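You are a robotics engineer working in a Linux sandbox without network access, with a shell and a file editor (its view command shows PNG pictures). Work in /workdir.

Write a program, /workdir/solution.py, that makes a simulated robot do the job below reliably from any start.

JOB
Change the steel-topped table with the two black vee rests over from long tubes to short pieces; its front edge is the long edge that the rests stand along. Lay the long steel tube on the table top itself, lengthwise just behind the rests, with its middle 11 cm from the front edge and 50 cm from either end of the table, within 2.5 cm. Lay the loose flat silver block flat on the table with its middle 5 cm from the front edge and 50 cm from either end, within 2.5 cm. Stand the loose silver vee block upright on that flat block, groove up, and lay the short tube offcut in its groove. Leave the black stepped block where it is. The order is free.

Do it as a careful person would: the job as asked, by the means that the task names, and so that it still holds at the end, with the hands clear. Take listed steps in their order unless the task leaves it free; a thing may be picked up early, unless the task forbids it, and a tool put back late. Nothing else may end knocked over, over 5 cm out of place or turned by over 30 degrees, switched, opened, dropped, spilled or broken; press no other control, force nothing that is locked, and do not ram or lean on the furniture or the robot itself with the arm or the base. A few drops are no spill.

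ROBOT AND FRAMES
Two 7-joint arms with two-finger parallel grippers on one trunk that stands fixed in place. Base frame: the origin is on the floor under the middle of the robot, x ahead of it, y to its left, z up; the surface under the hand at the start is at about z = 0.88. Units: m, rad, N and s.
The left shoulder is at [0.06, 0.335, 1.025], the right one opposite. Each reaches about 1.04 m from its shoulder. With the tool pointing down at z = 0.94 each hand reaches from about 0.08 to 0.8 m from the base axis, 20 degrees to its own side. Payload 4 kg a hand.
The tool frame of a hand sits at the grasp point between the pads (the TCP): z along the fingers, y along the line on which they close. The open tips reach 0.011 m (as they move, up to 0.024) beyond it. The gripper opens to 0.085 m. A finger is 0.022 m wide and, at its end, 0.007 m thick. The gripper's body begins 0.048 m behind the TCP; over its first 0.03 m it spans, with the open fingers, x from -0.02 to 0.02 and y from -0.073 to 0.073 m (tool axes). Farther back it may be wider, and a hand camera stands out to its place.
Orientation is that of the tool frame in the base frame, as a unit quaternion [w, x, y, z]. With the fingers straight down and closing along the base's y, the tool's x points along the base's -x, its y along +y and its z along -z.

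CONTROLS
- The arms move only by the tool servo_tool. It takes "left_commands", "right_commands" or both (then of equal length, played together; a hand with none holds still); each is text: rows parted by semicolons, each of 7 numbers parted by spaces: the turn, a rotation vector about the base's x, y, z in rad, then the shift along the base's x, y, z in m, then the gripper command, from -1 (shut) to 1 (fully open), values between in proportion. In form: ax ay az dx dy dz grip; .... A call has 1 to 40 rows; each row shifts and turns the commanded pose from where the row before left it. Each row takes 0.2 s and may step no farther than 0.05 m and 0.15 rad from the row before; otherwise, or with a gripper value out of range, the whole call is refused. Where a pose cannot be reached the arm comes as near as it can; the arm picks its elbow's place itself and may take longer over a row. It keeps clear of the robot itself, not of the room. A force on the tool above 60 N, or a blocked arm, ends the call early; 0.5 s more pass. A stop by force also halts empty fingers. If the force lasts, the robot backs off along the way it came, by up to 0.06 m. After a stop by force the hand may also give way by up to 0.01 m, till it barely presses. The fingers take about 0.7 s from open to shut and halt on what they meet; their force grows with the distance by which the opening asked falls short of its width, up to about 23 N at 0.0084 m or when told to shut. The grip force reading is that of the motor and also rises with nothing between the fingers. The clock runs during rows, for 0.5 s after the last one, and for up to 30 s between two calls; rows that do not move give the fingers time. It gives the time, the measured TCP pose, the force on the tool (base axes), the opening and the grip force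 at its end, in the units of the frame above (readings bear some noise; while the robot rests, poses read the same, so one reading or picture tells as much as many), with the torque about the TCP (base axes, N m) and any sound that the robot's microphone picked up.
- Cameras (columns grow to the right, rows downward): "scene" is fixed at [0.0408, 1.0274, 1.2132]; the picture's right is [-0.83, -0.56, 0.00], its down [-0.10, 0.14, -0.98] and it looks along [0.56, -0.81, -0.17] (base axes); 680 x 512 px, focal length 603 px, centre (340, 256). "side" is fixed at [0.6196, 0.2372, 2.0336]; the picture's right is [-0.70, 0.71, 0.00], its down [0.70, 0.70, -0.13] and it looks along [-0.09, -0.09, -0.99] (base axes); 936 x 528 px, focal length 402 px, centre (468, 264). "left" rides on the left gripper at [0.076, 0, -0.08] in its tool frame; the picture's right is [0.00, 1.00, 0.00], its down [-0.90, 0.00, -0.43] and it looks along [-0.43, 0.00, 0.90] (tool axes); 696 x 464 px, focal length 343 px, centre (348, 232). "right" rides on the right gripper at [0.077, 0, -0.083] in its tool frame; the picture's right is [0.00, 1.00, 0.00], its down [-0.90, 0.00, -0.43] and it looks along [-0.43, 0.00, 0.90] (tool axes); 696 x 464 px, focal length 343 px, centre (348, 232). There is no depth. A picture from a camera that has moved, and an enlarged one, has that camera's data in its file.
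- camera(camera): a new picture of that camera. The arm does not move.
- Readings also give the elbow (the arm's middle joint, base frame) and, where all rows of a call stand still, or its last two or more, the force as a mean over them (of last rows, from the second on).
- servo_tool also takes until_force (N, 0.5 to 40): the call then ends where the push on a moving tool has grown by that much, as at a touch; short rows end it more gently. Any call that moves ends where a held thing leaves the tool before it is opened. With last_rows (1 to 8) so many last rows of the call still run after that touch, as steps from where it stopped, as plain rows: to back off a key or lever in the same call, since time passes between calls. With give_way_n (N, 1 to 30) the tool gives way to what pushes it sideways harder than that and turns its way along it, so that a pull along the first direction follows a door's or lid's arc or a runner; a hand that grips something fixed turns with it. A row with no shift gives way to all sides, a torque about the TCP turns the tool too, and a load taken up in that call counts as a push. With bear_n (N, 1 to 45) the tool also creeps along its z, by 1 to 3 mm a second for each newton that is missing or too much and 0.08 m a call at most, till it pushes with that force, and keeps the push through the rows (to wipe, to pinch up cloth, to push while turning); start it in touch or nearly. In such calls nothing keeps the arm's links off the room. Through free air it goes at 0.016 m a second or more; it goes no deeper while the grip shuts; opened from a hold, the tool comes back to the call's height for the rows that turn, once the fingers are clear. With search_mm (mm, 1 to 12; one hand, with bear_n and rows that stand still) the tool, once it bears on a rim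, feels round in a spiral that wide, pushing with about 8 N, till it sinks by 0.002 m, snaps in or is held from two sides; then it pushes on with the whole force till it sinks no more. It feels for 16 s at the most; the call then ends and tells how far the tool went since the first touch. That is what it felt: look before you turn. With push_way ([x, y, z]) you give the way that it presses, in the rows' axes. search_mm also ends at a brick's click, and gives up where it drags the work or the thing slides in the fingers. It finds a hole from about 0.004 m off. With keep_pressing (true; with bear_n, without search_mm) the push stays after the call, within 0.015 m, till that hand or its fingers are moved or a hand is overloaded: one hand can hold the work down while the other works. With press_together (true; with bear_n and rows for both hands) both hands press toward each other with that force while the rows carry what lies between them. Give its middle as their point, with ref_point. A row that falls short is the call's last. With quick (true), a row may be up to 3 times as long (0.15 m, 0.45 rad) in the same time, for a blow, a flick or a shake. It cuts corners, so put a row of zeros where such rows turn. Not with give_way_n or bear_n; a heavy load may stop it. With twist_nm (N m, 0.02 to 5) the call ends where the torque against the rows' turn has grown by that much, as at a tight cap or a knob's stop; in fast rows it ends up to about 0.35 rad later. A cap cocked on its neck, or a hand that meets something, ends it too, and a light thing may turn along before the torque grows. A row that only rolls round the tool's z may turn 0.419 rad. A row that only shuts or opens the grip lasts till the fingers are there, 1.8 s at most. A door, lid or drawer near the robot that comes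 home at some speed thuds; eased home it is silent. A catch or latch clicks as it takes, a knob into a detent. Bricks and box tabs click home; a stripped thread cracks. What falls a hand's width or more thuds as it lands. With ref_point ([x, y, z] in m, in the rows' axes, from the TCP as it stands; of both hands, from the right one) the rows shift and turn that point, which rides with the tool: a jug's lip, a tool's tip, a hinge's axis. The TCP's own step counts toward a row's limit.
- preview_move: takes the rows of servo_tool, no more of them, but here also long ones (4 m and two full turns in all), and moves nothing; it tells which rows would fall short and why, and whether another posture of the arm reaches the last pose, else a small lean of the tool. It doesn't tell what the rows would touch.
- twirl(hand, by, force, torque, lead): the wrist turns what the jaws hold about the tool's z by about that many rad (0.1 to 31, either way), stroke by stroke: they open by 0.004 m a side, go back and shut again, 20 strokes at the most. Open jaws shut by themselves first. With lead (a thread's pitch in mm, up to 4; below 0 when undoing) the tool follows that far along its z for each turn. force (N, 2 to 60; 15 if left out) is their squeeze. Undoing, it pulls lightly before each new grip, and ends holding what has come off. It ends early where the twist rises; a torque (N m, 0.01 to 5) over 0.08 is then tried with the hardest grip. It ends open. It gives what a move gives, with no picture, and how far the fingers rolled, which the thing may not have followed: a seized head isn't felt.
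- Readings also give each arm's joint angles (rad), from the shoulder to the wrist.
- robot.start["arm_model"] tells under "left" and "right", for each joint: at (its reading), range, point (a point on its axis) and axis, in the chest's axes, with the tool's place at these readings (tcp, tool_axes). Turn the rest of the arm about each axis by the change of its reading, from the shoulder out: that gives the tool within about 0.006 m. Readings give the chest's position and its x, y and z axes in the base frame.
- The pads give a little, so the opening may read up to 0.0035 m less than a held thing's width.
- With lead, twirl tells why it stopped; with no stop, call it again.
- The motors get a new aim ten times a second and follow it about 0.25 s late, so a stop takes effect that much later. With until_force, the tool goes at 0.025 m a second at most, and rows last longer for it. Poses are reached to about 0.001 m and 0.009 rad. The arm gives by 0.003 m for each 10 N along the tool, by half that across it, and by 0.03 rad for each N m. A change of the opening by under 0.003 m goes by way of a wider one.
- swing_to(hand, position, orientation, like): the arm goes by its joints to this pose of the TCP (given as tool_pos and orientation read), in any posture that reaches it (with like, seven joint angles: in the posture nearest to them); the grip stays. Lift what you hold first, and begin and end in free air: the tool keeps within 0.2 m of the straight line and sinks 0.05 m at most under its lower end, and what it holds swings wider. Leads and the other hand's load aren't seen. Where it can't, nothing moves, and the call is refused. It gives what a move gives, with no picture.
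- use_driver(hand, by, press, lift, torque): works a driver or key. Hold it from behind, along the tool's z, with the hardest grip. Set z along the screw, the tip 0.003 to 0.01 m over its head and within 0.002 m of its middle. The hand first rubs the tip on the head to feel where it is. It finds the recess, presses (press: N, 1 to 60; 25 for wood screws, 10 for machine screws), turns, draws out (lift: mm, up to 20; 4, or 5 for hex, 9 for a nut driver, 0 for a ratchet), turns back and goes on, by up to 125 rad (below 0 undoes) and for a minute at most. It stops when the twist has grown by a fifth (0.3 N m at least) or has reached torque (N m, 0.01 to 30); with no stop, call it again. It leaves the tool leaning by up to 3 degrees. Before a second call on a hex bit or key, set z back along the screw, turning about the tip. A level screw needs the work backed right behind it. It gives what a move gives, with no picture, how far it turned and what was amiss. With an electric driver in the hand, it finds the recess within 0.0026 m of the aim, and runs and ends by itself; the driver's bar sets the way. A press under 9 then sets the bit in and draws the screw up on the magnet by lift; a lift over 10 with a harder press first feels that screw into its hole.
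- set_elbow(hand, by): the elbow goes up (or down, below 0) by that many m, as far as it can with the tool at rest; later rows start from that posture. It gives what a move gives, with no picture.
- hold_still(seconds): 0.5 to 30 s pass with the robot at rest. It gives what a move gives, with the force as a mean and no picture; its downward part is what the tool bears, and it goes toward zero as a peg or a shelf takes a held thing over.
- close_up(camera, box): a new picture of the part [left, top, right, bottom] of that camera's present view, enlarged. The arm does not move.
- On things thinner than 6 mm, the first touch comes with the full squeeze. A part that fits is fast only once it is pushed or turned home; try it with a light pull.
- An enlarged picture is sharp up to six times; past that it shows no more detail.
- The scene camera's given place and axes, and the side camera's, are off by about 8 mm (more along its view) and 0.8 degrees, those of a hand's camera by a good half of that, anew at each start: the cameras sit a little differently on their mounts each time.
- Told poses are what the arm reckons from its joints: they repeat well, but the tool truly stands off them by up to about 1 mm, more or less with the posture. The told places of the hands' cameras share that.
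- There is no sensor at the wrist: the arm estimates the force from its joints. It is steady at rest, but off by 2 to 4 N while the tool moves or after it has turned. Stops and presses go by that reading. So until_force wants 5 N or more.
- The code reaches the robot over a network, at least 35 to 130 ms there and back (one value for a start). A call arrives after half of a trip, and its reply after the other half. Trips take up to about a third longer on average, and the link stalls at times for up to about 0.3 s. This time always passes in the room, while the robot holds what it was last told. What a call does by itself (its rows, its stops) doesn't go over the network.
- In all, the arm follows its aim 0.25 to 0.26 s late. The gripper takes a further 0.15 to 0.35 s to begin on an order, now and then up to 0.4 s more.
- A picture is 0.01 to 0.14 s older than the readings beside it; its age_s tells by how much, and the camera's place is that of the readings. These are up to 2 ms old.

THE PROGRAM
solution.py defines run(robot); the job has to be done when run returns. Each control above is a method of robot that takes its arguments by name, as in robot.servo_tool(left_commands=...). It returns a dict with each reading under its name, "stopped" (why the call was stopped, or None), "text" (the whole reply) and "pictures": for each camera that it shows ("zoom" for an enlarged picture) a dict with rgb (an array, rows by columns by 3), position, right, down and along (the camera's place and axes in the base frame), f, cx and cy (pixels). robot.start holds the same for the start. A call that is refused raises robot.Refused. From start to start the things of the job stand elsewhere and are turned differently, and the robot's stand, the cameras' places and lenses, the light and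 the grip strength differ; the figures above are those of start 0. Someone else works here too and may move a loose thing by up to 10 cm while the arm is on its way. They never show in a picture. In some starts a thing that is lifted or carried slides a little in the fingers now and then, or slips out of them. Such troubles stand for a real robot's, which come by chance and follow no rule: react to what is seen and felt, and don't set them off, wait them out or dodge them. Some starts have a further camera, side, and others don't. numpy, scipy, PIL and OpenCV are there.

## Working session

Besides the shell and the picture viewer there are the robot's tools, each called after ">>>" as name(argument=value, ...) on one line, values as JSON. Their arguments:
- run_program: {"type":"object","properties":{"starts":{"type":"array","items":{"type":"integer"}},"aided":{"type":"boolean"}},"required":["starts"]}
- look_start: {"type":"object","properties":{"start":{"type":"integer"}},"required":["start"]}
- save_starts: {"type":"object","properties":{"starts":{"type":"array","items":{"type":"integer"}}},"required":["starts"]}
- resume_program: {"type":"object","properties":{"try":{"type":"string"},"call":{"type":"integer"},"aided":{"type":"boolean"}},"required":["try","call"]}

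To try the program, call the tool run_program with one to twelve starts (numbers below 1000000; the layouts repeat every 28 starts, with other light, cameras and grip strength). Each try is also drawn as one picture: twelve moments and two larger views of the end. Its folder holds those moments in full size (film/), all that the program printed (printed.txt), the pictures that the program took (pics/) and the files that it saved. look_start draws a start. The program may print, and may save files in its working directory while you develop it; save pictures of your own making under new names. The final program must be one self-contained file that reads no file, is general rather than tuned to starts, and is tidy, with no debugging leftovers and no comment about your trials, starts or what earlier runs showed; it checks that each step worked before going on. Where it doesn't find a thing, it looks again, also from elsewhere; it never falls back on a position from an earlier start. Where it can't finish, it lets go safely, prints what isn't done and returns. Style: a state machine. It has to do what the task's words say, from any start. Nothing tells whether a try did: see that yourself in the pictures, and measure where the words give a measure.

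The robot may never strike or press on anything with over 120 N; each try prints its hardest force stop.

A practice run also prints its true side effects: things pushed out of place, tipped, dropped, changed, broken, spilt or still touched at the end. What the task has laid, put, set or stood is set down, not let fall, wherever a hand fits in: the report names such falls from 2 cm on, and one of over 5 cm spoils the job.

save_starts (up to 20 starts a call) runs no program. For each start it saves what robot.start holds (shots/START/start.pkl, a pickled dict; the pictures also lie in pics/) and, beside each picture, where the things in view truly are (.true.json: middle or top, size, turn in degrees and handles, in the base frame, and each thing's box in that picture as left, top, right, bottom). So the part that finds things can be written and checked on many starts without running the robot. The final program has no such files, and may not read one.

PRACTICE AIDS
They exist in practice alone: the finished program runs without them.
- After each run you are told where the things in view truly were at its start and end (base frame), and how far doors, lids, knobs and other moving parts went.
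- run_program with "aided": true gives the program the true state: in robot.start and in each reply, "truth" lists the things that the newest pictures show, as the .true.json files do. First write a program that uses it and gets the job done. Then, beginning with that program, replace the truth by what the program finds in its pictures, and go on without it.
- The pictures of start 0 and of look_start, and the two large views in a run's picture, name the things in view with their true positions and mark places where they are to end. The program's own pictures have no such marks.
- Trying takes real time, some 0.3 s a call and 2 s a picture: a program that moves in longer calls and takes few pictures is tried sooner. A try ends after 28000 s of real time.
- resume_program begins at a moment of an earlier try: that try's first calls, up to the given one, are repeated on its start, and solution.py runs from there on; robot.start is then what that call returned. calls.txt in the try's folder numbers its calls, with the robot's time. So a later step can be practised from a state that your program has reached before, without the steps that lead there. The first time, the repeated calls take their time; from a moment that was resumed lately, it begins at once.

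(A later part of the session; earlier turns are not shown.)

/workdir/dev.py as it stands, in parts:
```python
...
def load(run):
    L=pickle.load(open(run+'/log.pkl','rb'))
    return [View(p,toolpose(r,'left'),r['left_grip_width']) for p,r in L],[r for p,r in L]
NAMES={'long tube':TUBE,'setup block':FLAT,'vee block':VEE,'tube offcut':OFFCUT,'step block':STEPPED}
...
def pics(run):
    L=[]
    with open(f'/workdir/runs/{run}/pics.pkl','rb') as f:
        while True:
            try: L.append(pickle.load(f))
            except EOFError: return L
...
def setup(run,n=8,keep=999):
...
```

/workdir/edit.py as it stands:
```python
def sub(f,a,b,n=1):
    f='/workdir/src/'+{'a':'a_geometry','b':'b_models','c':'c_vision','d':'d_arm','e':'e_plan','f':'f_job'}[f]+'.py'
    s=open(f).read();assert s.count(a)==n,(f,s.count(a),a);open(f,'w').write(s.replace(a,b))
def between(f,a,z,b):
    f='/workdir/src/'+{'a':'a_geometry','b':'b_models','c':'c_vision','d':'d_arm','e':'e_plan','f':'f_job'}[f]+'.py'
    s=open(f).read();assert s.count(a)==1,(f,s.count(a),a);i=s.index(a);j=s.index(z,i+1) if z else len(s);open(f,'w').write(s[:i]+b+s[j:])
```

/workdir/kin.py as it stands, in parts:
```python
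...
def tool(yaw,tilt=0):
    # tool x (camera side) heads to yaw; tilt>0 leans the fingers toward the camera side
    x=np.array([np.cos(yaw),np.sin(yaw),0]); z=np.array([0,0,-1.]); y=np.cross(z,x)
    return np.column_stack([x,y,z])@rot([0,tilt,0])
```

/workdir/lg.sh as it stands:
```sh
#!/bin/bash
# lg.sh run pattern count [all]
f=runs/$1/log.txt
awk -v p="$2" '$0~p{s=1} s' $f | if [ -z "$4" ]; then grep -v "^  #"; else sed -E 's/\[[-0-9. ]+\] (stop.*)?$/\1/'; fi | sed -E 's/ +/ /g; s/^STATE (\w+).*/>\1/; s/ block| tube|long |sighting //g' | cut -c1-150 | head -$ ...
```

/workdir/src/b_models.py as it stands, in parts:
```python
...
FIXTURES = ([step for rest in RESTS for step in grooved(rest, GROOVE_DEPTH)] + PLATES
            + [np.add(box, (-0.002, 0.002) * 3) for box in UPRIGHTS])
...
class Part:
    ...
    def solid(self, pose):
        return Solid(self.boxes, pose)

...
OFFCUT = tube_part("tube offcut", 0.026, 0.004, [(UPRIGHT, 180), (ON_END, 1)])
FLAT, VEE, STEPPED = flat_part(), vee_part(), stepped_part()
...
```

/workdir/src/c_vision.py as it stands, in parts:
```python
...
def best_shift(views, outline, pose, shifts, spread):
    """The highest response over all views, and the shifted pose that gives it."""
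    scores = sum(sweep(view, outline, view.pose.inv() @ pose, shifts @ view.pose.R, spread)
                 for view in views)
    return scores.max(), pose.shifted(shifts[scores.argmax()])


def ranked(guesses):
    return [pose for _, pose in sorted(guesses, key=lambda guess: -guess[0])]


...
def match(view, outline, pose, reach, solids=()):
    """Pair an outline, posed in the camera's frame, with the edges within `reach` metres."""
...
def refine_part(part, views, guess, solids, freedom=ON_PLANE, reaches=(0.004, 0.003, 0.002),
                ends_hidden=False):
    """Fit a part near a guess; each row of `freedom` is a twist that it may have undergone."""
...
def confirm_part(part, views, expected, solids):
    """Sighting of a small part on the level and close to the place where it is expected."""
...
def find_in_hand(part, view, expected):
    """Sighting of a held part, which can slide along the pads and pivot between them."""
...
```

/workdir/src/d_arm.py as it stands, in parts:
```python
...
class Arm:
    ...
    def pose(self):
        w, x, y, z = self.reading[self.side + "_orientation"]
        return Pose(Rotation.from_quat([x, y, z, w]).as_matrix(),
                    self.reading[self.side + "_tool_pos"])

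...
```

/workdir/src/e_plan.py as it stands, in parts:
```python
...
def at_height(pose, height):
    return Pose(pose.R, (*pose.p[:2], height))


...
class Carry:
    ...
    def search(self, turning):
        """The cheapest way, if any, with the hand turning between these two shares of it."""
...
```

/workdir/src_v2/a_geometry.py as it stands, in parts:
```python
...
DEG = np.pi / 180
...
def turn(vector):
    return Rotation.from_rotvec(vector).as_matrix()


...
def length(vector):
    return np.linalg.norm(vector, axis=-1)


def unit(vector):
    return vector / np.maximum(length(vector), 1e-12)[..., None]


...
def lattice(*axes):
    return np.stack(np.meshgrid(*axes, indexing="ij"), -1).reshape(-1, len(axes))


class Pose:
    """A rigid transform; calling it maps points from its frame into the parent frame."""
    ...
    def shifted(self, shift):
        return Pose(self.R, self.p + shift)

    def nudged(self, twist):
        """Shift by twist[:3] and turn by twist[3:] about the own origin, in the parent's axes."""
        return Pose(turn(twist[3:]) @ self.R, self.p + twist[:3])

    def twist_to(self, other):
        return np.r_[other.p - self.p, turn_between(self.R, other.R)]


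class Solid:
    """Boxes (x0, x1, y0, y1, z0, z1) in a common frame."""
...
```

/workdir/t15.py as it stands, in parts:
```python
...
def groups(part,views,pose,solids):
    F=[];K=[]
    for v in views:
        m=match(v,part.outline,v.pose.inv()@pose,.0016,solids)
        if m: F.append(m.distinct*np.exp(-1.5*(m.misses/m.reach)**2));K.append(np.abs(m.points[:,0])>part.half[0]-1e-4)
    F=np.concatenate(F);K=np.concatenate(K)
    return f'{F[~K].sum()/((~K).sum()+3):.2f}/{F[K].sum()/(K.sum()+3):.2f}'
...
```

```bash
cd /workdir && ./lg.sh 017_start45 "CARRY flat" 110 | cut -c1-170
```

```text
>CARRY ! injected drop
>RELEASE >CHECK >CHOOSE >SEARCH pic 16 pic 17 pic 18 pic 19 pic 20
flat [-98.5 39.2 25. ] yaw 0.5 tilt 90 0.74 4.9 TRUE [-98.2 39.5 26.5] 1.0 90
>CHOOSE >APPROACH plan flat [-0. 42. 25.] yaw 0.0 tilt 90 pick [-98.5 39.2 26.5] yaw 90.5 tilt 0 0.075 0.085 pull 0.0 park pic 21
flat [-97.9 38.9 25. ] yaw 0.9 tilt 90 0.86 1.0 TRUE [-98.2 39.5 26.5] 1.0 90
>GRIP >LIFT lifted 0.0009 pic 22
in hand flat [-98. 37.2 42.2] yaw 0.8 tilt 89 0.99 [-0.0008 0.0001 0.0019 0. -0.0059 -0. ] TRUE [-97.5 38.8 44.5] 1.0 90
>CARRY >AIM pic 23
in hand flat [ 0.4 41.6 45.6] yaw -0.2 tilt 90 0.99 [-0.0002 0.0001 0.0001 -0. -0.0003 -0. ] TRUE [ 0.8 43.5 47.5] 0.0 90
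share 1 lift 0.0
>SET_DOWN left -0.0006
>RELEASE >CHECK pic 24
flat [-0.4 43.6 25. ] yaw 0.1 tilt 90 0.84 1.0 TRUE [-0.7 43.5 26.5] 0.0 90
>CHOOSE >REVIEW pic 25 pic 26
flat [-1.2 43.8 25. ] yaw -0.1 tilt 90 0.66 2.0 TRUE [-0.7 43.5 26.5] 0.0 90
>APPROACH plan flat [110. 42. 25.] yaw 0.0 tilt 90 pick [-1.2 43.8 26.5] yaw 89.9 tilt 0 0.075 0.085 pull 0.0 park pic 27
flat [-0.3 43. 25. ] yaw 0.2 tilt 90 0.83 1.0 TRUE [-0.7 43.5 26.5] 0.0 90
>GRIP >LIFT lifted 0.0004 pic 28
in hand flat [-0.5 42.5 76.8] yaw 0.2 tilt 89 0.99 [-0.0014 0. -0.0007 -0. -0.0083 0. ] TRUE [ 0.1 44.2 78.5] 0.0 90
>CARRY >AIM pic 29
in hand flat [110. 40.1 79.2] yaw -0.1 tilt 89 0.99 [ 0.0003 -0.0001 0.0002 -0. -0.0026 -0. ] TRUE [110.4 41.1 81.5] 0.0 90
share 1 lift 0.0
>SET_DOWN left -0.0003
>RELEASE >CHECK pic 30
flat [110.3 43. 25. ] yaw -0.2 tilt 90 0.86 1.0 TRUE [110.4 43.9 26.5] 0.0 90
>CHOOSE >REVIEW pic 31 pic 32
tube offcut [356.1 78.1 12.5] yaw 97.3 tilt 0 0.73 1.8 TRUE [356.5 77.3 13.5] -82.0 0
flat [109.9 43.6 25. ] yaw -0.4 tilt 90 0.71 2.0 TRUE [110.4 43.9 26.5] 0.0 90
>APPROACH plan flat [-0. 42. 25.] yaw 0.0 tilt 90 pick [109.9 44.2 26.5] yaw 89.6 tilt 8 0.075 0.085 pull 0.0 park pic 33
flat [109.9 43.2 25. ] yaw -0.4 tilt 90 0.75 1.0 TRUE [110.4 43.9 26.5] 0.0 90
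>GRIP >LIFT lifted 0.0004 pic 34
in hand flat [109.8 41.6 43.5] yaw -0.4 tilt 90 0.98 [ 0.0003 0. 0.0012 0. 0.0118 -0. ] TRUE [109.7 43.2 45.5] 0.0 90
>CARRY >AIM pic 35
in hand flat [ 0.2 42.9 45.3] yaw -0.1 tilt 89 0.97 [-0.0001 0. 0.0004 0. -0.0029 -0. ] TRUE [ 0.8 44.9 47.5] 0.0 90
share 1 lift 0.0
>SET_DOWN left -0.0013
>RELEASE >CHECK pic 36
flat [ 0.3 42.9 25. ] yaw -0.0 tilt 90 0.79 1.0 TRUE [ 0.8 43.5 26.5] 0.0 90
>CHOOSE >REVIEW pic 37 pic 38
flat [-0.8 43.3 25. ] yaw -0.1 tilt 90 0.68 2.0 TRUE [ 0.8 43.5 26.5] 0.0 90
>APPROACH plan flat [110. 42. 25.] yaw 0.0 tilt 90 pick [-0.8 43.3 26.5] yaw 89.9 tilt 0 0.075 0.085 pull 0.0 park pic 39
flat [ 0.2 42.9 25. ] yaw 0.1 tilt 90 0.86 1.0 TRUE [ 0.8 43.5 26.5] 0.0 90
>GRIP >LIFT lifted 0.0002 pic 40
in hand flat [-0.2 41.7 75.7] yaw -0.4 tilt 89 0.96 [-0.0006 0.0001 0.0006 -0. -0.0131 0. ] TRUE [ 0.1 42.8 77.5] 0.0 90
>CARRY >AIM pic 41
in hand flat [110.7 41.5 77.5] yaw 0.1 tilt 89 0.97 [-0.0001 0.0001 0.0003 0. -0.0038 0. ] TRUE [111.1 43.2 79.5] 0.0 90
share 1 lift 0.0
>SET_DOWN left -0.0002
>RELEASE >CHECK pic 42
flat [109.6 43.4 25. ] yaw 0.6 tilt 90 0.83 1.0 TRUE [110.4 43.9 26.5] 0.0 90
>CHOOSE 
```

```bash
cd /workdir && ./lg.sh 017_start46 "injected" 105 all | cut -c1-150 | grep -v "^ #1[0-5].*w 0.08" | head -70
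```

```text
! injected drop
 #118 servo 195.5 [213.7 58.5 145.3] F [-0.2, -0.1, -1.5] w 0.0 18.9 
>RELEASE  #119 servo 197.4 [213.4 29.3 214.9] F [-0.2, 1.1, -2.9] w 0.0 18.6 
>CHECK >CHOOSE >SEARCH  #121 servo 200.7 [280.4 -3.2 210.3] F [1.2, 2.5, -1.2] w 0.0852 0.0  pic 28
flat [ 0.3 50.6 12.5] yaw 0.0 tilt 0 0.77 2.9 TRUE [ 0.4 50.7 13. ] -180.0 0
tube offcut [350.6 22. 12.5] yaw -0.0 tilt 0 0.69 5.0 TRUE [350.4 21.7 13. ] 0.0 0
vee [272.1 47.9 25. ] yaw 86.4 tilt 90 0.7 5.0 TRUE [272.6 47.1 26. ] 87.0 90
>CHOOSE >APPROACH plan vee [110. 42. 25.] yaw -0.0 tilt 90 pick [272. 47.1 34.5] yaw 86.4 tilt 15 0.045 0.059 pull 0.0 park
 #137 servo 232.2 [194.7 -45.8 194. ] F [-0.4, 0.1, -2.3] w 0.0592 0.0 
 #138 servo 234.5 [270.9 29. 104.8] F [-0.9, 1.6, -2.0] w 0.0592 0.1  pic 33
vee [271.7 47.8 25. ] yaw 86.5 tilt 90 0.65 1.0 TRUE [272.6 47.1 26. ] 87.0 90
>GRIP  #140 servo 235.9 [270.4 28.4 104.9] F [0.4, 0.4, -3.6] w 0.0592 0.0 
 #141 servo 241.0 [272.4 46.5 33.1] F [-0.5, 0.6, 1.7] w 0.0592 0.1 
 #142 servo 242.8 [272. 46.5 33.2] F [-2.0, -0.7, 2.5] w 0.0444 24.6 
>LIFT  #143 servo 244.6 [272.1 46.8 68.6] F [-0.4, -0.3, -7.4] w 0.0444 24.3 
lifted -0.0006 pic 34
in hand vee [272.2 47.7 59.9] yaw 86.5 tilt 90 0.78 [ 0.0004 0.0001 -0.0007 -0. 0.0017 -0. ] TRUE [272.6 47.1 62. ] 86.0 89
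>CARRY  #145 servo 248.8 [109.2 42.2 55.2] F [-0.4, -0.7, -7.1] w 0.0444 25.0 
>AIM pic 35
in hand vee [112.3 42.2 40.9] yaw 0.2 tilt 90 0.8 [ 0.0006 -0.0001 0.0059 0. 0.0589 -0. ] TRUE [112.1 40.8 35. ] 0.0 89
share 1 lift 0.0
 #147 servo 250.1 [107.8 41.5 54.7] F [1.3, 0.1, -7.4] w 0.0444 24.7 
>SET_DOWN  #148 servo 252.0 [108.1 42.1 46.8] F [-2.5, -0.7, -3.2] w 0.0444 24.6 stopped in row 7 (left hand): the force on the tool changed by as muc
 #149 servo 253.6 [107.5 42.6 46.6] F [1.4, 0.6, -5.8] w 0.0444 25.0 stopped in row 5 (left hand): the force on the tool changed by as much as was ask
left 0.0072
>RELEASE  #150 servo 254.8 [107.8 41.9 46.5] F [2.5, 0.7, -0.3] w 0.0512 0.1 
 #151 servo 256.8 [ 93.4 41.7 116.3] F [0.7, 0.3, -0.6] w 0.0512 0.1 
>CHECK pic 36
vee [108.5 42.9 25. ] yaw 0.2 tilt 90 0.65 3.0 TRUE [109.3 42.2 26. ] 0.0 90
>CHOOSE >REVIEW  #160 servo 268.2 [141.7 -23. 215.6] F [-0.8, 0.9, -3.1] w 0.0852 0.0  pic 39
 #163 servo 270.9 [189. 83.4 224.8] F [-0.9, -0.1, -1.2] w 0.0852 0.2  pic 40
tube offcut [350.2 22.1 12.5] yaw 0.3 tilt 0 0.75 1.8 TRUE [350.4 21.7 13. ] 0.0 0
flat [ 0.3 50.8 12.5] yaw -0.2 tilt 0 0.85 1.8 TRUE [ 0.4 50.7 13. ] -180.0 0
vee [108.6 42.5 25. ] yaw -0.6 tilt 90 0.65 2.0 TRUE [109.3 42.2 26. ] 0.0 90
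>APPROACH plan vee [440. 42. 22.5] yaw -135.0 tilt 0 pick [108.6 41.9 33.4] yaw 89.4 tilt 30 0.055 0.077 pull 0.0 park
 #167 servo 281.7 [189. 83.2 224.9] F [0.0, 1.6, -1.9] w 0.0772 0.0 
 #168 servo 284.6 [107.9 2.3 103.4] F [0.5, 0.6, -1.3] w 0.0772 0.1  pic 41
vee [108. 42.3 25. ] yaw -0.3 tilt 90 0.68 1.0 TRUE [109.3 42.2 26. ] 0.0 90
>GRIP  #170 servo 285.9 [108.3 0.9 103.5] F [-0.5, 1.9, -1.2] w 0.0772 0.1 
 #171 servo 291.3 [108.1 40.7 33.7] F [-0.8, -2.4, 0.0] w 0.0772 0.2 
 #172 servo 293.2 [108.2 40.6 33.9] F [-0.7, -2.5, -0.7] w 0.0552 24.6 
>LIFT  #173 servo 294.7 [108.1 41. 52.8] F [0.6, -0.7, -8.2] w 0.0552 24.2 
lifted 0.0006 pic 42
in hand vee [108. 44.5 28.6] yaw -0.4 tilt 86 0.67 [-0.0053 -0. 0.0151 -0. 0.0704 0. ] TRUE [109.3 42.2 45. ] 0.0 90
>CARRY  #175 servo 301.5 [446.1 36.3 84. ] F [4.0, -3.3, -7.0] w 0.0552 24.7 
>AIM pic 43
in hand vee [428.3 54.2 80.3] yaw -134.9 tilt 3 0.56 [-0.0006 0. 0.001 0. -0.0185 0. ] TRUE [440.9 41.4 83. ] -135.0 1
share 1 lift 0.0
 #177 servo 302.7 [448.3 34.1 84.7] F [3.2, -0.9, -7.6] w 0.0552 24.4 
>SET_DOWN  #178 servo 303.8 [448.6 33.4 81.6] F [1.3, -2.6, -8.6] w 0.0552 24.5 
 #179 servo 312.4 [448.6 33.4 81.8] F [-0.5, -0.3, -9.6] w 0.0552 24.7 
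 #180 servo 313.2 [448.6 33.4 81.8] F [0.0, 0.1, -7.4] w 0.0552 24.5 
left 0.0575
>RELEASE  #181 servo 314.3 [448.3 33.7 82. ] F [-0.4, 1.2, 3.0] w 0.0616 0.1 
 #182 servo 315.1 [448.4 33.6 81.5] F [-0.2, 1.4, 3.3] w 0.0616 0.1 
>CHECK pic 44
vee [444.2 45.8 22.5] yaw -133.4 tilt 0 0.73 1.0 TRUE [445.9 45. 23. ] -133.0 0
 #184 set_e 316.4 [448.4 33.6 81.6] F [-0.7, 1.7, 1.9] w 0.0616 0.1 
>CHOOSE >REVIEW  preview left hand would fall short: row 1, 2, 3, 4, 5, 6, 7 (row 1: the arm would meet the robot's body; short by 0.024 m and 0.0 rad
 preview left hand would fall short: row 1, 2, 3, 4, 5, 6, 7 (row 1: the arm would meet the robot's body; short by 0.015 m and 0.0 rad; another postur
 preview left hand would fall short: row 1, 2, 3, 4, 5, 6, 7 (row 1: the arm would meet the robot's body; short by 0.007 m and 0.0 rad; another postur
```

View /workdir/runs/017_start46/film.png

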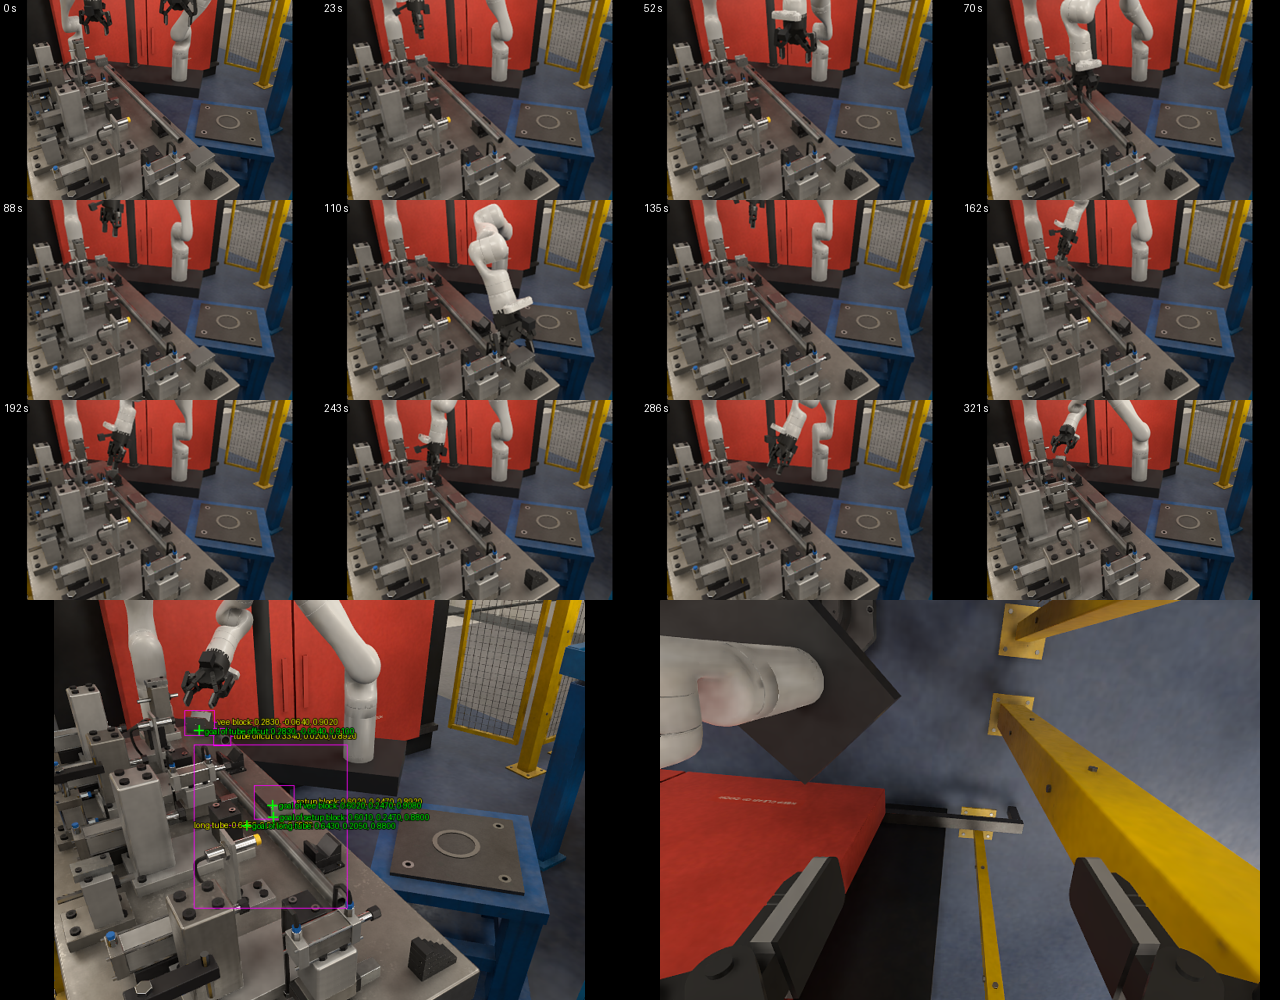

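```bash
cd /workdir && export OMP_NUM_THREADS=1 && cat t25.py && python - <<'E'
import pickle
s=pickle.load(open('shots/4/start.pkl','rb'));m=s['arm_model']['left'];print(m['range']);print(m['point'],m['tcp'])
E
./lg.sh 017_start39 "REVIEW tube offcut" 42 | cut -c1-150; sed -n '175,180p' runs/017_start46/calls.txt | cut -c1-300
```

```text
from dev import *
ims=[]
for a in sys.argv[1:]:
    run,ks=a.split(':');L=pics(run);ims+=[np.ascontiguousarray(L[int(k)][0]['rgb'][...,::-1]) for k in ks.split(',')];del L
while len(ims)%2: ims.append(ims[0]*0)
cv2.imwrite('/tmp/v.png',np.vstack([np.hstack(ims[i:i+2]) for i in range(0,len(ims),2)]))
[[-3.05433, 3.05433], [-2.19911, 2.19911], [-3.05433, 3.05433], [0.03491, 2.53073], [-3.05433, 3.05433], [-2.04204, 2.04204], [-3.05433, 3.05433]]
[[0.06, 0.33, -0.1284], [0.0557, 0.3333, 0.0], [0.0939, 0.3941, 0.1978], [0.1333, 0.4465, 0.3979], [0.2933, 0.3239, 0.4513], [0.3766, 0.2638, 0.4773], [0.3766, 0.2635, 0.3098]] [0.3768, 0.2633, 0.1678]
>REVIEW pic 50 pic 51
tube offcut [350.1 135.6 12.5] yaw 180.0 tilt 0 0.69 1.9 TRUE [350.8 129.1 11.9] 178.0 0
>APPROACH plan offcut [-1.2 37.9 68.7] yaw -90.2 tilt 30 pick [350.1 129.2 28. ] yaw 90.0 tilt 22 0.052 0.066 pull 0.0  pic 52
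tube offcut [350.3 137.7 12.5] yaw 179.1 tilt 0 0.76 1.0 TRUE [350.8 129.1 11.9] 178.0 0
>GRIP >LIFT lifted -0.0002 pic 53
in hand offcut [351.8 142.9 73.5] yaw 178.7 tilt 0 0.8 [-0.0028 -0. 0.0195 0. -0. -0. ] TRUE [350.8 129.1 91.9] 178.0 1
! slid
>PUT_BACK >AIM pic 54
in hand offcut [351.7 143. 73.9] yaw 178.7 tilt 0 0.79 [ 0.0002 -0. -0.0003 0. 0. -0. ] TRUE [350.8 129.1 91.9] 178.0 1
share 0 lift None
>SET_DOWN left -0.0061
>RELEASE >CHECK pic 55
tube offcut [352.2 117.1 12.5] yaw 179.6 tilt 0 0.72 1.0 TRUE [352.2 122.1 12.9] 179.0 15
>CHOOSE >REVIEW pic 56 pic 57
tube offcut [351.9 122.1 12.5] yaw 179.5 tilt 0 0.71 2.0 TRUE [352.2 122.1 12.9] 179.0 15
>APPROACH plan offcut [-1.2 37.9 68.7] yaw -90.2 tilt 30 pick [351.9 121.7 28. ] yaw 89.5 tilt 22 0.052 0.066 pull 0.0  pic 58
tube offcut [351.8 121.6 12.5] yaw 179.4 tilt 0 0.87 1.0 TRUE [352.2 122.1 12.9] 179.0 15
>GRIP >LIFT lifted -0.0001 pic 59
in hand offcut [351.9 121.7 43. ] yaw 179.4 tilt 0 0.99 [-0.0004 0. 0.0027 -0. 0. 0. ] TRUE [351.5 122.8 44.9] 179.0 14
>CARRY >AIM pic 60

175 301.5 s servo_tool
176 301.6 s camera
177 302.7 s servo_tool
178 303.8 s servo_tool
179 312.4 s servo_tool
180 313.2 s servo_tool
```

```bash
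cd /workdir && export OMP_NUM_THREADS=1 && grep "sighting tube offcut" runs/017_start39/log.txt | cut -c1-140 && python t25.py 017_start39:50,51,52,53
```

```text
sighting tube offcut [349.9 129.1  12.5] yaw 178.0 tilt 0 0.75 4.3 TRUE [350.8 129.1  11.9] 178.0 0
sighting tube offcut [350.4 129.1  12.5] yaw 178.0 tilt 0 0.73 2.0 TRUE [350.8 129.1  11.9] 178.0 0
sighting tube offcut [350.1 135.6  12.5] yaw 180.0 tilt 0 0.69 1.9 TRUE [350.8 129.1  11.9] 178.0 0
sighting tube offcut [350.3 137.7  12.5] yaw 179.1 tilt 0 0.76 1.0 TRUE [350.8 129.1  11.9] 178.0 0
sighting tube offcut [352.2 117.1  12.5] yaw 179.6 tilt 0 0.72 1.0 TRUE [352.2 122.1  12.9] 179.0 15
sighting tube offcut [351.9 122.1  12.5] yaw 179.5 tilt 0 0.71 2.0 TRUE [352.2 122.1  12.9] 179.0 15
sighting tube offcut [351.8 121.6  12.5] yaw 179.4 tilt 0 0.87 1.0 TRUE [352.2 122.1  12.9] 179.0 15
sighting tube offcut [-1.5 38.  68.5] yaw -90.2 tilt 0 0.86 1.0 TRUE [-2.2 38.2 68.9] -90.0 6
sighting tube offcut [-1.8 38.  68.7] yaw -89.9 tilt 0 0.82 3.0 TRUE [-2.2 38.2 68.9] -90.0 6
```

View /tmp/v.png

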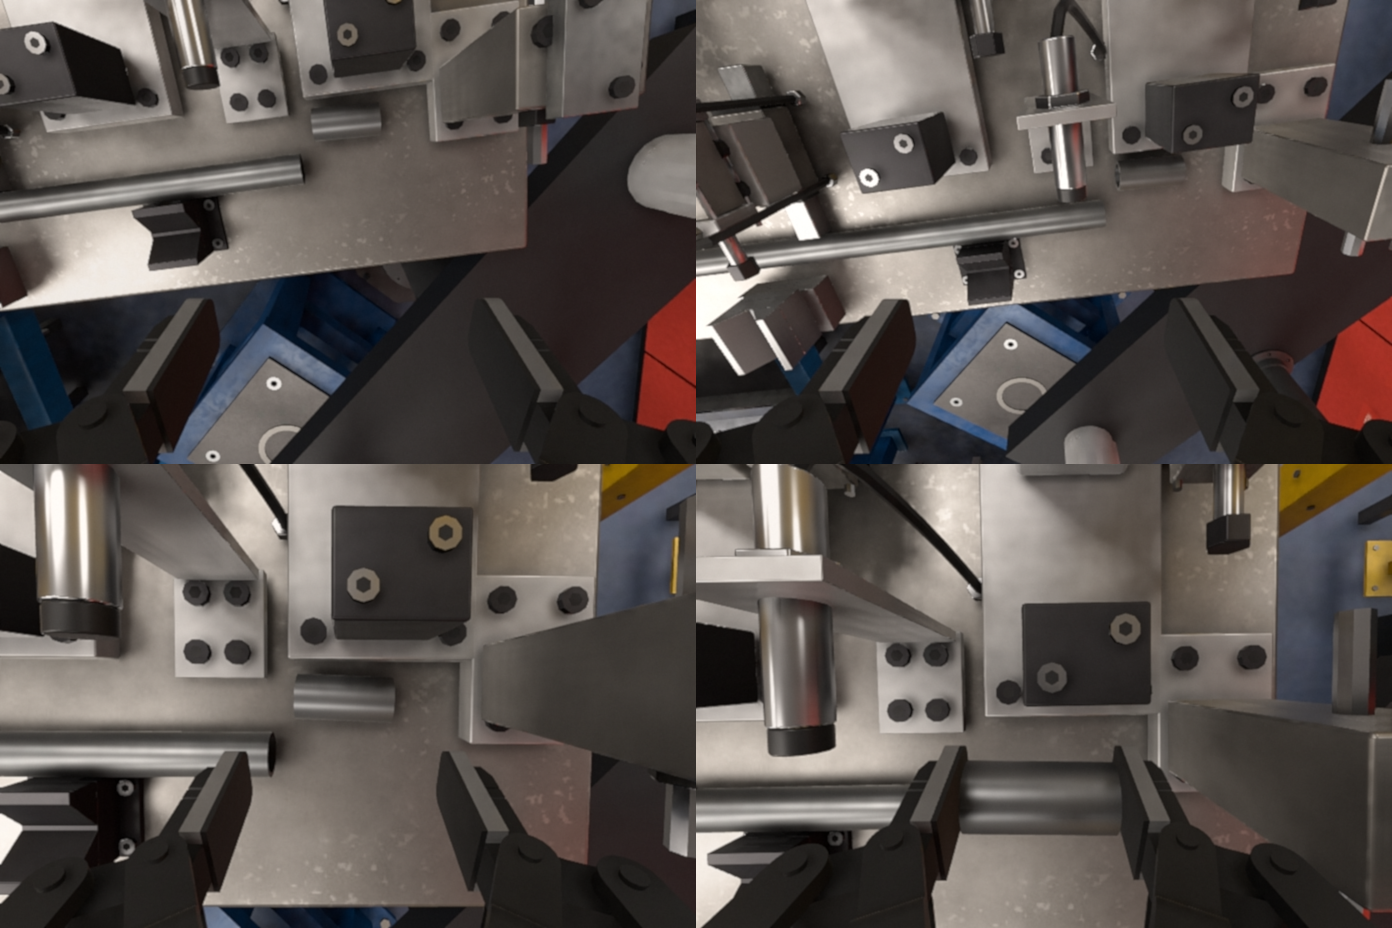

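```bash
cd /workdir && export OMP_NUM_THREADS=1 && ls runs | tr '\n' ' ' && cat > mkset.py <<'E'
# collects confirm / in-hand cases from logs into /workdir/cache/set_<run>.pkl
from dev import *
P={p.name:p for p in NAMES.values()}
def cases(run):
    out=[];state=None;ks=[];last={}
    for l in open(f'runs/{run}/log.txt'):
        if l.startswith('STATE'): state=l.split()[1];ks=[]
        if l.startswith('  pic'): ks.append(int(l.split()[1]))
        if l.startswith('! fake'): break
        m=re.match(r'(sighting|in hand|plan) (\w+ \w+) \[(.*?)\] yaw (\S+) tilt (\S+) (\S+) (.*)',l)
        if not m: continue
        kind,name,p,yaw,tilt,q,rest=m.groups();p=np.array(p.split(),float)/1e3;t=re.search(r'TRUE \[(.*?)\] (\S+) (\S+)',rest)
        if kind=='plan': last[name,'goal']=(p,float(yaw),float(tilt));continue
        if t and name!='long tube':
            tr=(np.array(t[1].split(),float)/1e3,float(t[2]),float(t[3]))
            tw=re.match(r'\[(.*?)\]',rest)
            out.append(dict(kind=kind,state=state,name=name,ks=list(ks),found=(p,float(yaw),float(tilt)),q=float(q),true=tr,exp=last.get((name,'goal') if state=='CHECK' else name),twist=np.array(tw[1].split(),float) if tw else None))
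        if kind=='sighting': last[name]=(p,float(yaw),float(tilt))
    return out
RUNS=[r for r in sorted(os.listdir('runs')) if r>='009' and os.path.exists(f'runs/{r}/pics.pkl')]
if __name__=='__main__':
    print();print(len(RUNS),Counter((c['kind'],c['state']) for r in RUNS for c in cases(r)))
    for r in RUNS:
        for c in cases(r):
            e=(c['found'][0]-c['true'][0])*1e3
            if length(e)>5.5 and c['q']>.5: print(r,c['state'],c['name'],c['ks'],e.round(),c['q'],c['found'][2],c['true'][2])
E
python mkset.py
```

```text
003_start0 004_start0 005_start1 005_start5 006_start11 006_start14 006_start19 006_start2 006_start22 006_start24 006_start7 006_start9 007_start0 008_start1 008_start10 008_start11 008_start12 008_start2 008_start3 008_start4 008_start5 008_start6 008_start7 008_start8 008_start9 009_start7 010_start7 011_start7 012_start12 012_start13 012_start14 012_start15 012_start16 012_start17 012_start18 012_start19 012_start20 012_start21 012_start22 012_start23 013_start24 013_start25 013_start26 013_start27 013_start28 013_start29 013_start30 013_start31 014_start31 014_start32 014_start33 014_start34 014_start35 014_start36 014_start37 014_start38 015_start31 015_start32 015_start33 015_start35 015_start37 015_start39 015_start40 015_start41 016_start42 016_start43 016_start49 016_start50 016_start57 016_start60 016_start61 016_start68 017_start35 017_start39 017_start44 017_start45 017_start46 017_start47 017_start48 017_start88 
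52 Counter({('sighting', 'REVIEW'): 246, ('sighting', 'SURVEY'): 187, ('sighting', 'APPROACH'): 177, ('in hand', 'LIFT'): 130, ('in hand', 'AIM'): 128, ('sighting', 'CHECK'): 128, ('sighting', 'SEARCH'): 122, ('sighting', 'INSPECT'): 93})
012_start12 AIM tube offcut [25] [-13.   0. -23.] 0.59 0.0 2.0
012_start14 AIM tube offcut [25] [-12.  -0. -27.] 0.67 0.0 1.0
012_start15 AIM tube offcut [25] [-18.  -0. -18.] 0.62 30.0 30.0
012_start17 AIM tube offcut [25] [-17.   0. -20.] 0.7 0.0 1.0
012_start19 AIM vee block [20] [-5.  0.  5.] 0.6 32.0 0.0
012_start19 AIM tube offcut [25] [-14.   1. -20.] 0.56 0.0 1.0
012_start21 AIM tube offcut [29] [  7.  -0. -13.] 0.51 0.0 4.0
015_start39 LIFT flat block [28] [ 7.  1. -7.] 0.98 84.0 90.0
015_start39 AIM flat block [29] [ 8.  0. -7.] 0.98 84.0 90.0
015_start39 AIM flat block [35] [10.  0. -7.] 0.98 80.0 90.0
015_start39 LIFT flat block [40] [ 9.  1. -7.] 0.95 81.0 90.0
015_start39 AIM flat block [41] [11. -1. -9.] 0.97 81.0 90.0
015_start39 LIFT flat block [46] [ 10.   0. -10.] 0.98 81.0 90.0
015_start39 AIM flat block [47] [11. -0. -9.] 0.97 81.0 90.0
015_start39 LIFT flat block [52] [ 9.  0. -7.] 0.97 81.0 90.0
015_start39 AIM flat block [53] [ 9.  0. -5.] 0.98 81.0 90.0
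015_start39 LIFT flat block [60] [ 8.  0. -5.] 0.95 81.0 90.0
015_start39 AIM flat block [61] [ 9.  0. -6.] 0.98 82.0 90.0
015_start39 LIFT flat block [66] [11. -0. -7.] 0.97 79.0 90.0
015_start39 AIM flat block [67] [13. -0. -9.] 0.98 79.0 90.0
017_start39 REVIEW tube offcut [50, 51] [-1.  7.  1.] 0.69 0.0 0.0
017_start39 APPROACH tube offcut [52] [-1.  9.  1.] 0.76 0.0 0.0
017_start39 LIFT tube offcut [53] [  1.  14. -18.] 0.8 0.0 1.0
017_start39 AIM tube offcut [54] [  1.  14. -18.] 0.79 0.0 1.0
017_start46 AIM vee block [35] [0. 1. 6.] 0.8 90.0 89.0
017_start46 LIFT vee block [42] [ -1.   2. -16.] 0.67 86.0 90.0
017_start46 AIM vee block [43] [-13.  13.  -3.] 0.56 3.0 1.0
```

```bash
cd /workdir && export OMP_NUM_THREADS=1 && cat > mkset2.py <<'E'
from mkset import *
def pose_of(T,c): return T@Pose(turn(c[1]*DEG*Z),c[0])
def build(run):
    f=f'cache/set_{run}.pkl'
    if os.path.exists(f): return
    cs=[c for c in cases(run) if c['state'] in('REVIEW','APPROACH','LIFT','AIM') and c['ks'] and max(c['ks'])<62]
    if not cs: return
    V,T,TR=setup(run,keep=max(max(c['ks']) for c in cs)+1);out=[]
    for c in cs:
        part=P[c['name']];tr=TR[c['ks'][-1]]
        if part not in tr or (part is not OFFCUT and c['true'][2]>3) or c['true'][2]>60: continue
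        for k in c['ks']: V[k].rgb=None;V[k]._responses={}
        out.append((c,[V[k] for k in c['ks']],T,{p.name:x for p,x in tr.items()}))
    pickle.dump(out,open(f,'wb'))
if __name__=='__main__':
    for r in RUNS[int(sys.argv[1])::2]:
        try: build(r)
        except Exception as e: print(r,repr(e))
E
(python mkset2.py 0 & python mkset2.py 1; wait); du -sh cache
```

```text
2.5G	cache
```

```bash
cd /workdir && export OMP_NUM_THREADS=1 && cat > reg.py <<'E'
# reg.py hand|confirm half
from mkset import *
rng=np.random.default_rng(1);kind=sys.argv[1];S=Counter();E={}
for run in RUNS[int(sys.argv[2])::2]:
    f=f'cache/set_{run}.pkl'
    if not os.path.exists(f): continue
    for c,V,T,tr in pickle.load(open(f,'rb')):
        part=P[c['name']];true=tr[c['name']]
        if (c['kind']=='in hand')!=(kind=='hand') or part is STEPPED: continue
        if kind=='hand':
            y=V[0].tool.R[:,1];lv=unit(np.cross(y,Z))
            tests=[('0',true.shifted(.002*Z)),('big',true.nudged(np.r_[rng.uniform(-.008,.008)*lv+rng.uniform(0,.02)*Z,rng.uniform(-.15,.15)*y*(part is not OFFCUT)]))]
            fn=lambda e:find_in_hand(part,V[0],e)
        else:
            if (true.p-T.p)[2]>part.half[2]+.003: continue
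            true=at_height(true,T.p[2]+part.half[2])
            solids=[Solid(FIXTURES,T)]+[P[n].solid(x) for n,x in tr.items() if n!=part.name]
            a=rng.uniform(0,7)
            tests=[('0',true),('big',true.nudged(np.r_[turn(a*Z)@X*rng.uniform(.005,.014),rng.uniform(-.1,.1)*Z]))]
            fn=lambda e:confirm_part(part,V,e,solids)
        for n,e in tests:
            s=fn(e);err=length(s.pose.p-true.p)*1e3;E.setdefault((part.name,n),[]).append((err,s.quality))
            if err>(6 if kind=='hand' else 3) or s.quality<(.72 if kind=='hand' else .56): print(run[4:],c['state'][:4],part.name,c['ks'],n,f'err {err:.0f} q {s.quality:.2f}')
for k,v in sorted(E.items()): v=np.array(v);print(k,len(v),np.percentile(v[:,0],[50,95]).round(1),np.percentile(v[:,1],[5,50]).round(2))
E
(python reg.py hand 0 >/tmp/a & python reg.py hand 1 >/tmp/b; wait); cat /tmp/a /tmp/b; (python reg.py confirm 0 >/tmp/a & python reg.py confirm 1 >/tmp/b; wait); cat /tmp/a /tmp/b
```

```text
start20 AIM flat block [15] big err 11 q 0.61
start22 AIM vee block [20] 0 err 9 q 0.71
start22 AIM vee block [20] big err 12 q 0.53
start22 AIM tube offcut [25] big err 13 q 0.75
start24 LIFT flat block [22] big err 9 q 0.70
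start24 LIFT vee block [28] big err 14 q 0.81
start24 LIFT tube offcut [34] big err 15 q 0.76
start24 LIFT tube offcut [41] big err 6 q 0.85
start37 LIFT flat block [15] big err 8 q 0.95
start31 LIFT vee block [21] big err 13 q 0.90
start42 AIM tube offcut [28] big err 14 q 0.79
start57 LIFT vee block [21] big err 6 q 0.74
start57 AIM tube offcut [35] big err 22 q 0.69
start61 LIFT vee block [21] big err 3 q 0.53
start61 AIM tube offcut [28] big err 34 q 0.68
start44 LIFT tube offcut [34] big err 16 q 0.96
start46 LIFT vee block [27] big err 6 q 0.91
start46 AIM vee block [43] 0 err 16 q 0.59
start46 AIM vee block [43] big err 2 q 0.53
('flat block', '0') 40 [1.5 3.3] [0.86 0.95]
('flat block', 'big') 40 [2.5 8.3] [0.76 0.95]
('tube offcut', '0') 28 [1.1 2.9] [0.85 0.95]
('tube offcut', 'big') 28 [ 1.9 19.8] [0.71 0.94]
('vee block', '0') 40 [2. 5.] [0.77 0.89]
('vee block', 'big') 40 [ 2.7 12.2] [0.53 0.89]
start13 AIM flat block [15] big err 13 q 0.91
start13 AIM vee block [20] big err 9 q 0.59
start13 AIM tube offcut [25] big err 15 q 0.82
start19 AIM vee block [20] big err 10 q 0.77
start21 AIM tube offcut [29] big err 15 q 0.82
start25 LIFT vee block [44] big err 5 q 0.65
start27 AIM vee block [35] big err 12 q 0.74
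start29 LIFT tube offcut [34] big err 7 q 0.57
start29 LIFT tube offcut [41] 0 err 25 q 0.63
start29 LIFT tube offcut [41] big err 21 q 0.57
start29 AIM tube offcut [42] 0 err 1 q 0.70
start29 AIM tube offcut [42] big err 17 q 0.77
start29 AIM tube offcut [48] big err 10 q 0.74
start36 LIFT vee block [21] big err 8 q 0.90
start38 AIM flat block [16] big err 8 q 0.88
start50 LIFT vee block [21] big err 17 q 0.77
start50 AIM tube offcut [34] big err 26 q 0.84
start60 LIFT tube offcut [27] big err 17 q 0.91
start68 AIM vee block [22] big err 4 q 0.60
start68 AIM tube offcut [28] big err 16 q 0.90
start39 AIM flat block [42] big err 14 q 0.71
start39 AIM tube offcut [60] big err 13 q 0.88
start47 AIM vee block [32] big err 4 q 0.71
('flat block', '0') 42 [1.7 3.4] [0.89 0.95]
('flat block', 'big') 42 [1.9 7.5] [0.86 0.95]
('tube offcut', '0') 29 [1.  2.2] [0.76 0.95]
('tube offcut', 'big') 29 [ 1.6 19.3] [0.64 0.94]
('vee block', '0') 30 [1.3 4.6] [0.81 0.9 ]
('vee block', 'big') 30 [ 2.9 11.2] [0.62 0.89]
start31 REVI tube offcut [24, 25] big err 2 q 0.53
start33 REVI flat block [12, 13] 0 err 3 q 0.73
start33 REVI flat block [12, 13] big err 3 q 0.73
start48 REVI tube offcut [38, 39] big err 3 q 0.62
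('flat block', '0') 50 [1.  2.8] [0.71 0.82]
('flat block', 'big') 50 [1.  2.9] [0.71 0.82]
('tube offcut', '0') 57 [0.7 1.4] [0.69 0.77]
('tube offcut', 'big') 57 [0.8 2.2] [0.66 0.76]
('vee block', '0') 48 [0.8 1.4] [0.69 0.8 ]
('vee block', 'big') 48 [0.8 1.4] [0.69 0.8 ]
start27 REVI tube offcut [37, 38] 0 err 0 q 0.00
start27 REVI tube offcut [37, 38] big err 5 q 0.00
start29 REVI flat block [44, 45] big err 14 q 0.56
start50 APPR tube offcut [32] big err 3 q 0.71
start60 REVI tube offcut [18, 19] big err 4 q 0.63
start39 REVI tube offcut [50, 51] 0 err 6 q 0.68
start39 REVI tube offcut [50, 51] big err 6 q 0.69
start39 APPR tube offcut [52] big err 9 q 0.73
start39 REVI tube offcut [56, 57] big err 2 q 0.51
('flat block', '0') 52 [0.9 1.8] [0.72 0.83]
('flat block', 'big') 52 [0.9 2.3] [0.72 0.83]
('tube offcut', '0') 60 [0.6 2.1] [0.68 0.76]
('tube offcut', 'big') 60 [0.7 4.4] [0.63 0.75]
('vee block', '0') 44 [0.8 1.9] [0.72 0.81]
('vee block', 'big') 44 [0.8 1.9] [0.72 0.81]
```

```bash
cd /workdir && export OMP_NUM_THREADS=1 && cp -r src src_v3 && sed -i 's/rng.uniform(-.008,.008)\*lv/rng.normal(0,.003)*lv/; s/rng.uniform(-.15,.15)/rng.normal(0,.05)/' reg.py && cat > r.sh <<'E'
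export OMP_NUM_THREADS=1; (python reg.py $1 0 >/tmp/a & python reg.py $1 1 >/tmp/b; wait); cat /tmp/a /tmp/b | grep -c ^start; cat /tmp/a /tmp/b | grep ^start | sed 's/start//; s/ block//; s/tube //' | head -${2:-0} | tr '\n' ';'; echo; cat /tmp/a /tmp/b | grep "^(" | sort | paste - -
E
chmod +x r.sh; ./r.sh hand; python - <<'E'
from edit import *
between('c','def find_in_hand',None,'''def find_in_hand(part, view, expected):
    """Sighting of a held part, which can slide down the pads and pivot between them."""
    closing = view.tool.R[:, 1]
    level = unit(np.cross(closing, Z))
    down = np.cross(closing, level)
    freedom = np.array([np.r_[0.002 * level, 0, 0, 0], np.r_[0.0003 * closing, 0, 0, 0],
                        np.r_[0.004 * down, 0, 0, 0], np.r_[0, 0, 0, 0.05 * closing]])
    pivots = np.arange(-32, 33, 4) * DEG
    if part.is_round and abs(closing @ expected.R[:, 0]) > 0.9:
        freedom, pivots = freedom[:3], [0]
    patch = lattice(np.arange(-3, 4), np.arange(-3, 4))
    guesses = [max((best_shift([view], part.outline, expected.nudged(np.r_[0 * Z, pivot * closing]),
                               0.001 * (middle + patch) @ (level, down), 4) for pivot in pivots),
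                   key=lambda guess: guess[0])[1]
               for middle in lattice((-6, 0, 6), (0, 6, 12, 18, 24))]
    guesses += [expected.shifted(slide * down) for slide in np.arange(0, 0.025, 0.004)]

    def likelihood(sighting):
        change = expected.twist_to(sighting.pose)
        return (sighting.quality - 2 * length(change[:3]) - 8 * abs(change[:3] @ level)
                - 0.2 * length(change[3:]))

    return max((refine_part(part, [view], guess, (), freedom, (0.002, 0.0015, 0.001), True)
                for guess in guesses), key=likelihood)
''')
E
time ./r.sh hand 40
```

```text
34

('flat block', '0') 40 [1.5 3.3] [0.86 0.95]	('flat block', '0') 42 [1.7 3.4] [0.89 0.95]
('flat block', 'big') 40 [2.3 6. ] [0.81 0.95]	('flat block', 'big') 42 [1.8 3.7] [0.88 0.95]
('tube offcut', '0') 28 [1.1 2.9] [0.85 0.95]	('tube offcut', '0') 29 [1.  2.2] [0.76 0.95]
('tube offcut', 'big') 28 [ 1.7 18.1] [0.72 0.95]	('tube offcut', 'big') 29 [ 1.3 16.4] [0.61 0.94]
('vee block', '0') 30 [1.3 4.6] [0.81 0.9 ]	('vee block', '0') 40 [2. 5.] [0.77 0.89]
('vee block', 'big') 30 [1.9 8.7] [0.72 0.9 ]	('vee block', 'big') 40 [ 2.6 15.8] [0.57 0.89]
16
14 AIM vee [20] big err 10 q 0.90;22 AIM vee [20] 0 err 9 q 0.71;22 AIM vee [20] big err 10 q 0.74;24 LIFT vee [28] big err 16 q 0.80;26 AIM vee [29] 0 err 7 q 0.95;46 LIFT vee [27] 0 err 7 q 0.92;46 LIFT vee [27] big err 6 q 0.92;46 AIM vee [43] 0 err 6 q 0.82;46 AIM vee [43] big err 7 q 0.82;13 AIM flat [15] big err 6 q 0.94;13 AIM vee [20] big err 6 q 0.75;19 AIM flat [15] big err 19 q 0.72;29 LIFT offcut [41] 0 err 2 q 0.50;29 LIFT offcut [41] big err 8 q 0.43;29 AIM offcut [42] 0 err 1 q 0.71;29 AIM offcut [42] big err 6 q 0.68;
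('flat block', '0') 40 [1.5 3.2] [0.86 0.96]	('flat block', '0') 42 [1.7 2.7] [0.9  0.95]
('flat block', 'big') 40 [2.  3.8] [0.86 0.95]	('flat block', 'big') 42 [1.9 3.9] [0.87 0.95]
('tube offcut', '0') 28 [1.1 2.9] [0.86 0.95]	('tube offcut', '0') 29 [0.8 1.9] [0.77 0.96]
('tube offcut', 'big') 28 [1.1 3.2] [0.86 0.95]	('tube offcut', 'big') 29 [1.  4.9] [0.76 0.96]
('vee block', '0') 30 [1.2 5.2] [0.84 0.91]	('vee block', '0') 40 [2.  6.5] [0.81 0.9 ]
('vee block', 'big') 30 [1.4 5.2] [0.8 0.9]	('vee block', 'big') 40 [2.1 9.8] [0.8 0.9]
real	0m24.986s
user	0m42.968s
sys	0m0.573s
```

```bash
cd /workdir && export OMP_NUM_THREADS=1 && python - <<'E'
from mkset import *
for c,V,T,tr in pickle.load(open('cache/set_017_start39.pkl','rb')):
    if c['name']=='tube offcut' and c['kind']=='sighting':
        part=OFFCUT;true=at_height(tr[c['name']],T.p[2]+.0125);solids=[Solid(FIXTURES,T)]+[P[n].solid(x) for n,x in tr.items() if n!=part.name]
        o=[]
        for dv in range(-8,11,2):
            s=refine_part(part,V,true.shifted(dv*.001*T.R[:,1]),solids,reaches=(.002,.002));o.append(f'{(s.pose.p-true.p)@T.R[:,1]*1e3:.0f}:{s.quality:.2f}')
        print(c['ks'],*o)
E
```

```text
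[44, 45] -8:0.50 -7:0.47 -4:0.47 -0:0.70 -0:0.72 1:0.52 4:0.44 6:0.44 8:0.47 10:0.41
[50, 51] -8:0.50 -6:0.54 -5:0.53 -1:0.59 -0:0.60 0:0.55 5:0.59 6:0.65 8:0.56 9:0.59
[52] -9:0.48 -5:0.65 -5:0.66 -0:0.84 -0:0.84 -0:0.82 4:0.53 6:0.59 9:0.71 9:0.71
[56, 57] -7:0.50 -5:0.56 -4:0.60 -1:0.52 -0:0.71 -0:0.71 5:0.54 5:0.54 9:0.55 10:0.56
[58] -8:0.50 -5:0.73 -5:0.74 -0:0.87 -0:0.87 1:0.70 6:0.62 6:0.66 9:0.67 9:0.68
```

```bash
cd /workdir && export OMP_NUM_THREADS=1 && python - <<'E'
from edit import *
between('c','def confirm_part','def confirm_in_groove','''def guesses_around(views, part, pose, turns, plane, middles, spread):
    """The best turned and shifted pose in each small patch of a plane, the best patch first."""
    turned = [pose.nudged(np.r_[0 * Z, vector]) for vector in turns]
    patch = lattice(np.arange(-3, 4), np.arange(-3, 4)) * 0.001
    return ranked(max((best_shift(views, part.outline, guess, (middle + patch) @ plane, spread)
                       for guess in turned), key=lambda guess: guess[0]) for middle in middles)


def confirm_part(part, views, expected, solids):
    """Sighting of a small part on the level and close to the place where it is expected."""
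    steps, turns = np.arange(-2, 3) * 0.007, np.outer(np.arange(-12, 13, 4) * DEG, Z)
    guesses = guesses_around(views, part, expected, turns, (X, Y), lattice(steps, steps), 3)
    sightings = [refine_part(part, views, guess, solids, reaches=reaches)
                 for guess in [expected] + guesses[:5]
                 for reaches in ((0.004, 0.003, 0.002), (0.002, 0.002))]
    return max(sightings, key=lambda s: s.quality - min(15 * length(s.pose.p - expected.p), 0.1))


''')
between('c','    patch = lattice(np.arange(-3, 4), np.arange(-3, 4))\n    guesses = [max','    guesses += [expected.shifted','''    guesses = guesses_around([view], part, expected, np.outer(pivots, closing), (level, down),
                             lattice(range(-1, 2), range(5)) * 0.006, 4)
''')
E
time ./r.sh confirm 40; ./r.sh hand | head -1
```

```text
12
20 REVI offcut [22, 23] big err 3 q 0.70;33 REVI flat [12, 13] 0 err 3 q 0.74;33 REVI flat [12, 13] big err 3 q 0.74;21 REVI offcut [17, 18] big err 7 q 0.66;27 REVI offcut [37, 38] 0 err 0 q 0.00;27 REVI offcut [37, 38] big err 5 q 0.00;29 REVI flat [44, 45] big err 9 q 0.63;50 APPR offcut [32] big err 3 q 0.71;60 REVI offcut [18, 19] big err 4 q 0.63;39 REVI offcut [50, 51] 0 err 6 q 0.69;39 REVI offcut [50, 51] big err 6 q 0.69;47 APPR offcut [36] big err 6 q 0.68;
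('flat block', '0') 50 [0.9 2.9] [0.71 0.82]	('flat block', '0') 52 [0.9 2. ] [0.72 0.84]
('flat block', 'big') 50 [1.  2.8] [0.71 0.82]	('flat block', 'big') 52 [0.9 2.3] [0.72 0.84]
('tube offcut', '0') 57 [0.7 1.3] [0.69 0.77]	('tube offcut', '0') 60 [0.6 2.1] [0.69 0.77]
('tube offcut', 'big') 57 [0.8 1.5] [0.69 0.77]	('tube offcut', 'big') 60 [0.7 5.2] [0.68 0.76]
('vee block', '0') 44 [0.9 1.9] [0.72 0.81]	('vee block', '0') 48 [0.8 1.4] [0.69 0.8 ]
('vee block', 'big') 44 [0.9 1.9] [0.72 0.81]	('vee block', 'big') 48 [0.8 1.4] [0.7 0.8]
16
real	0m50.162s
user	1m23.146s
sys	0m1.006s
```

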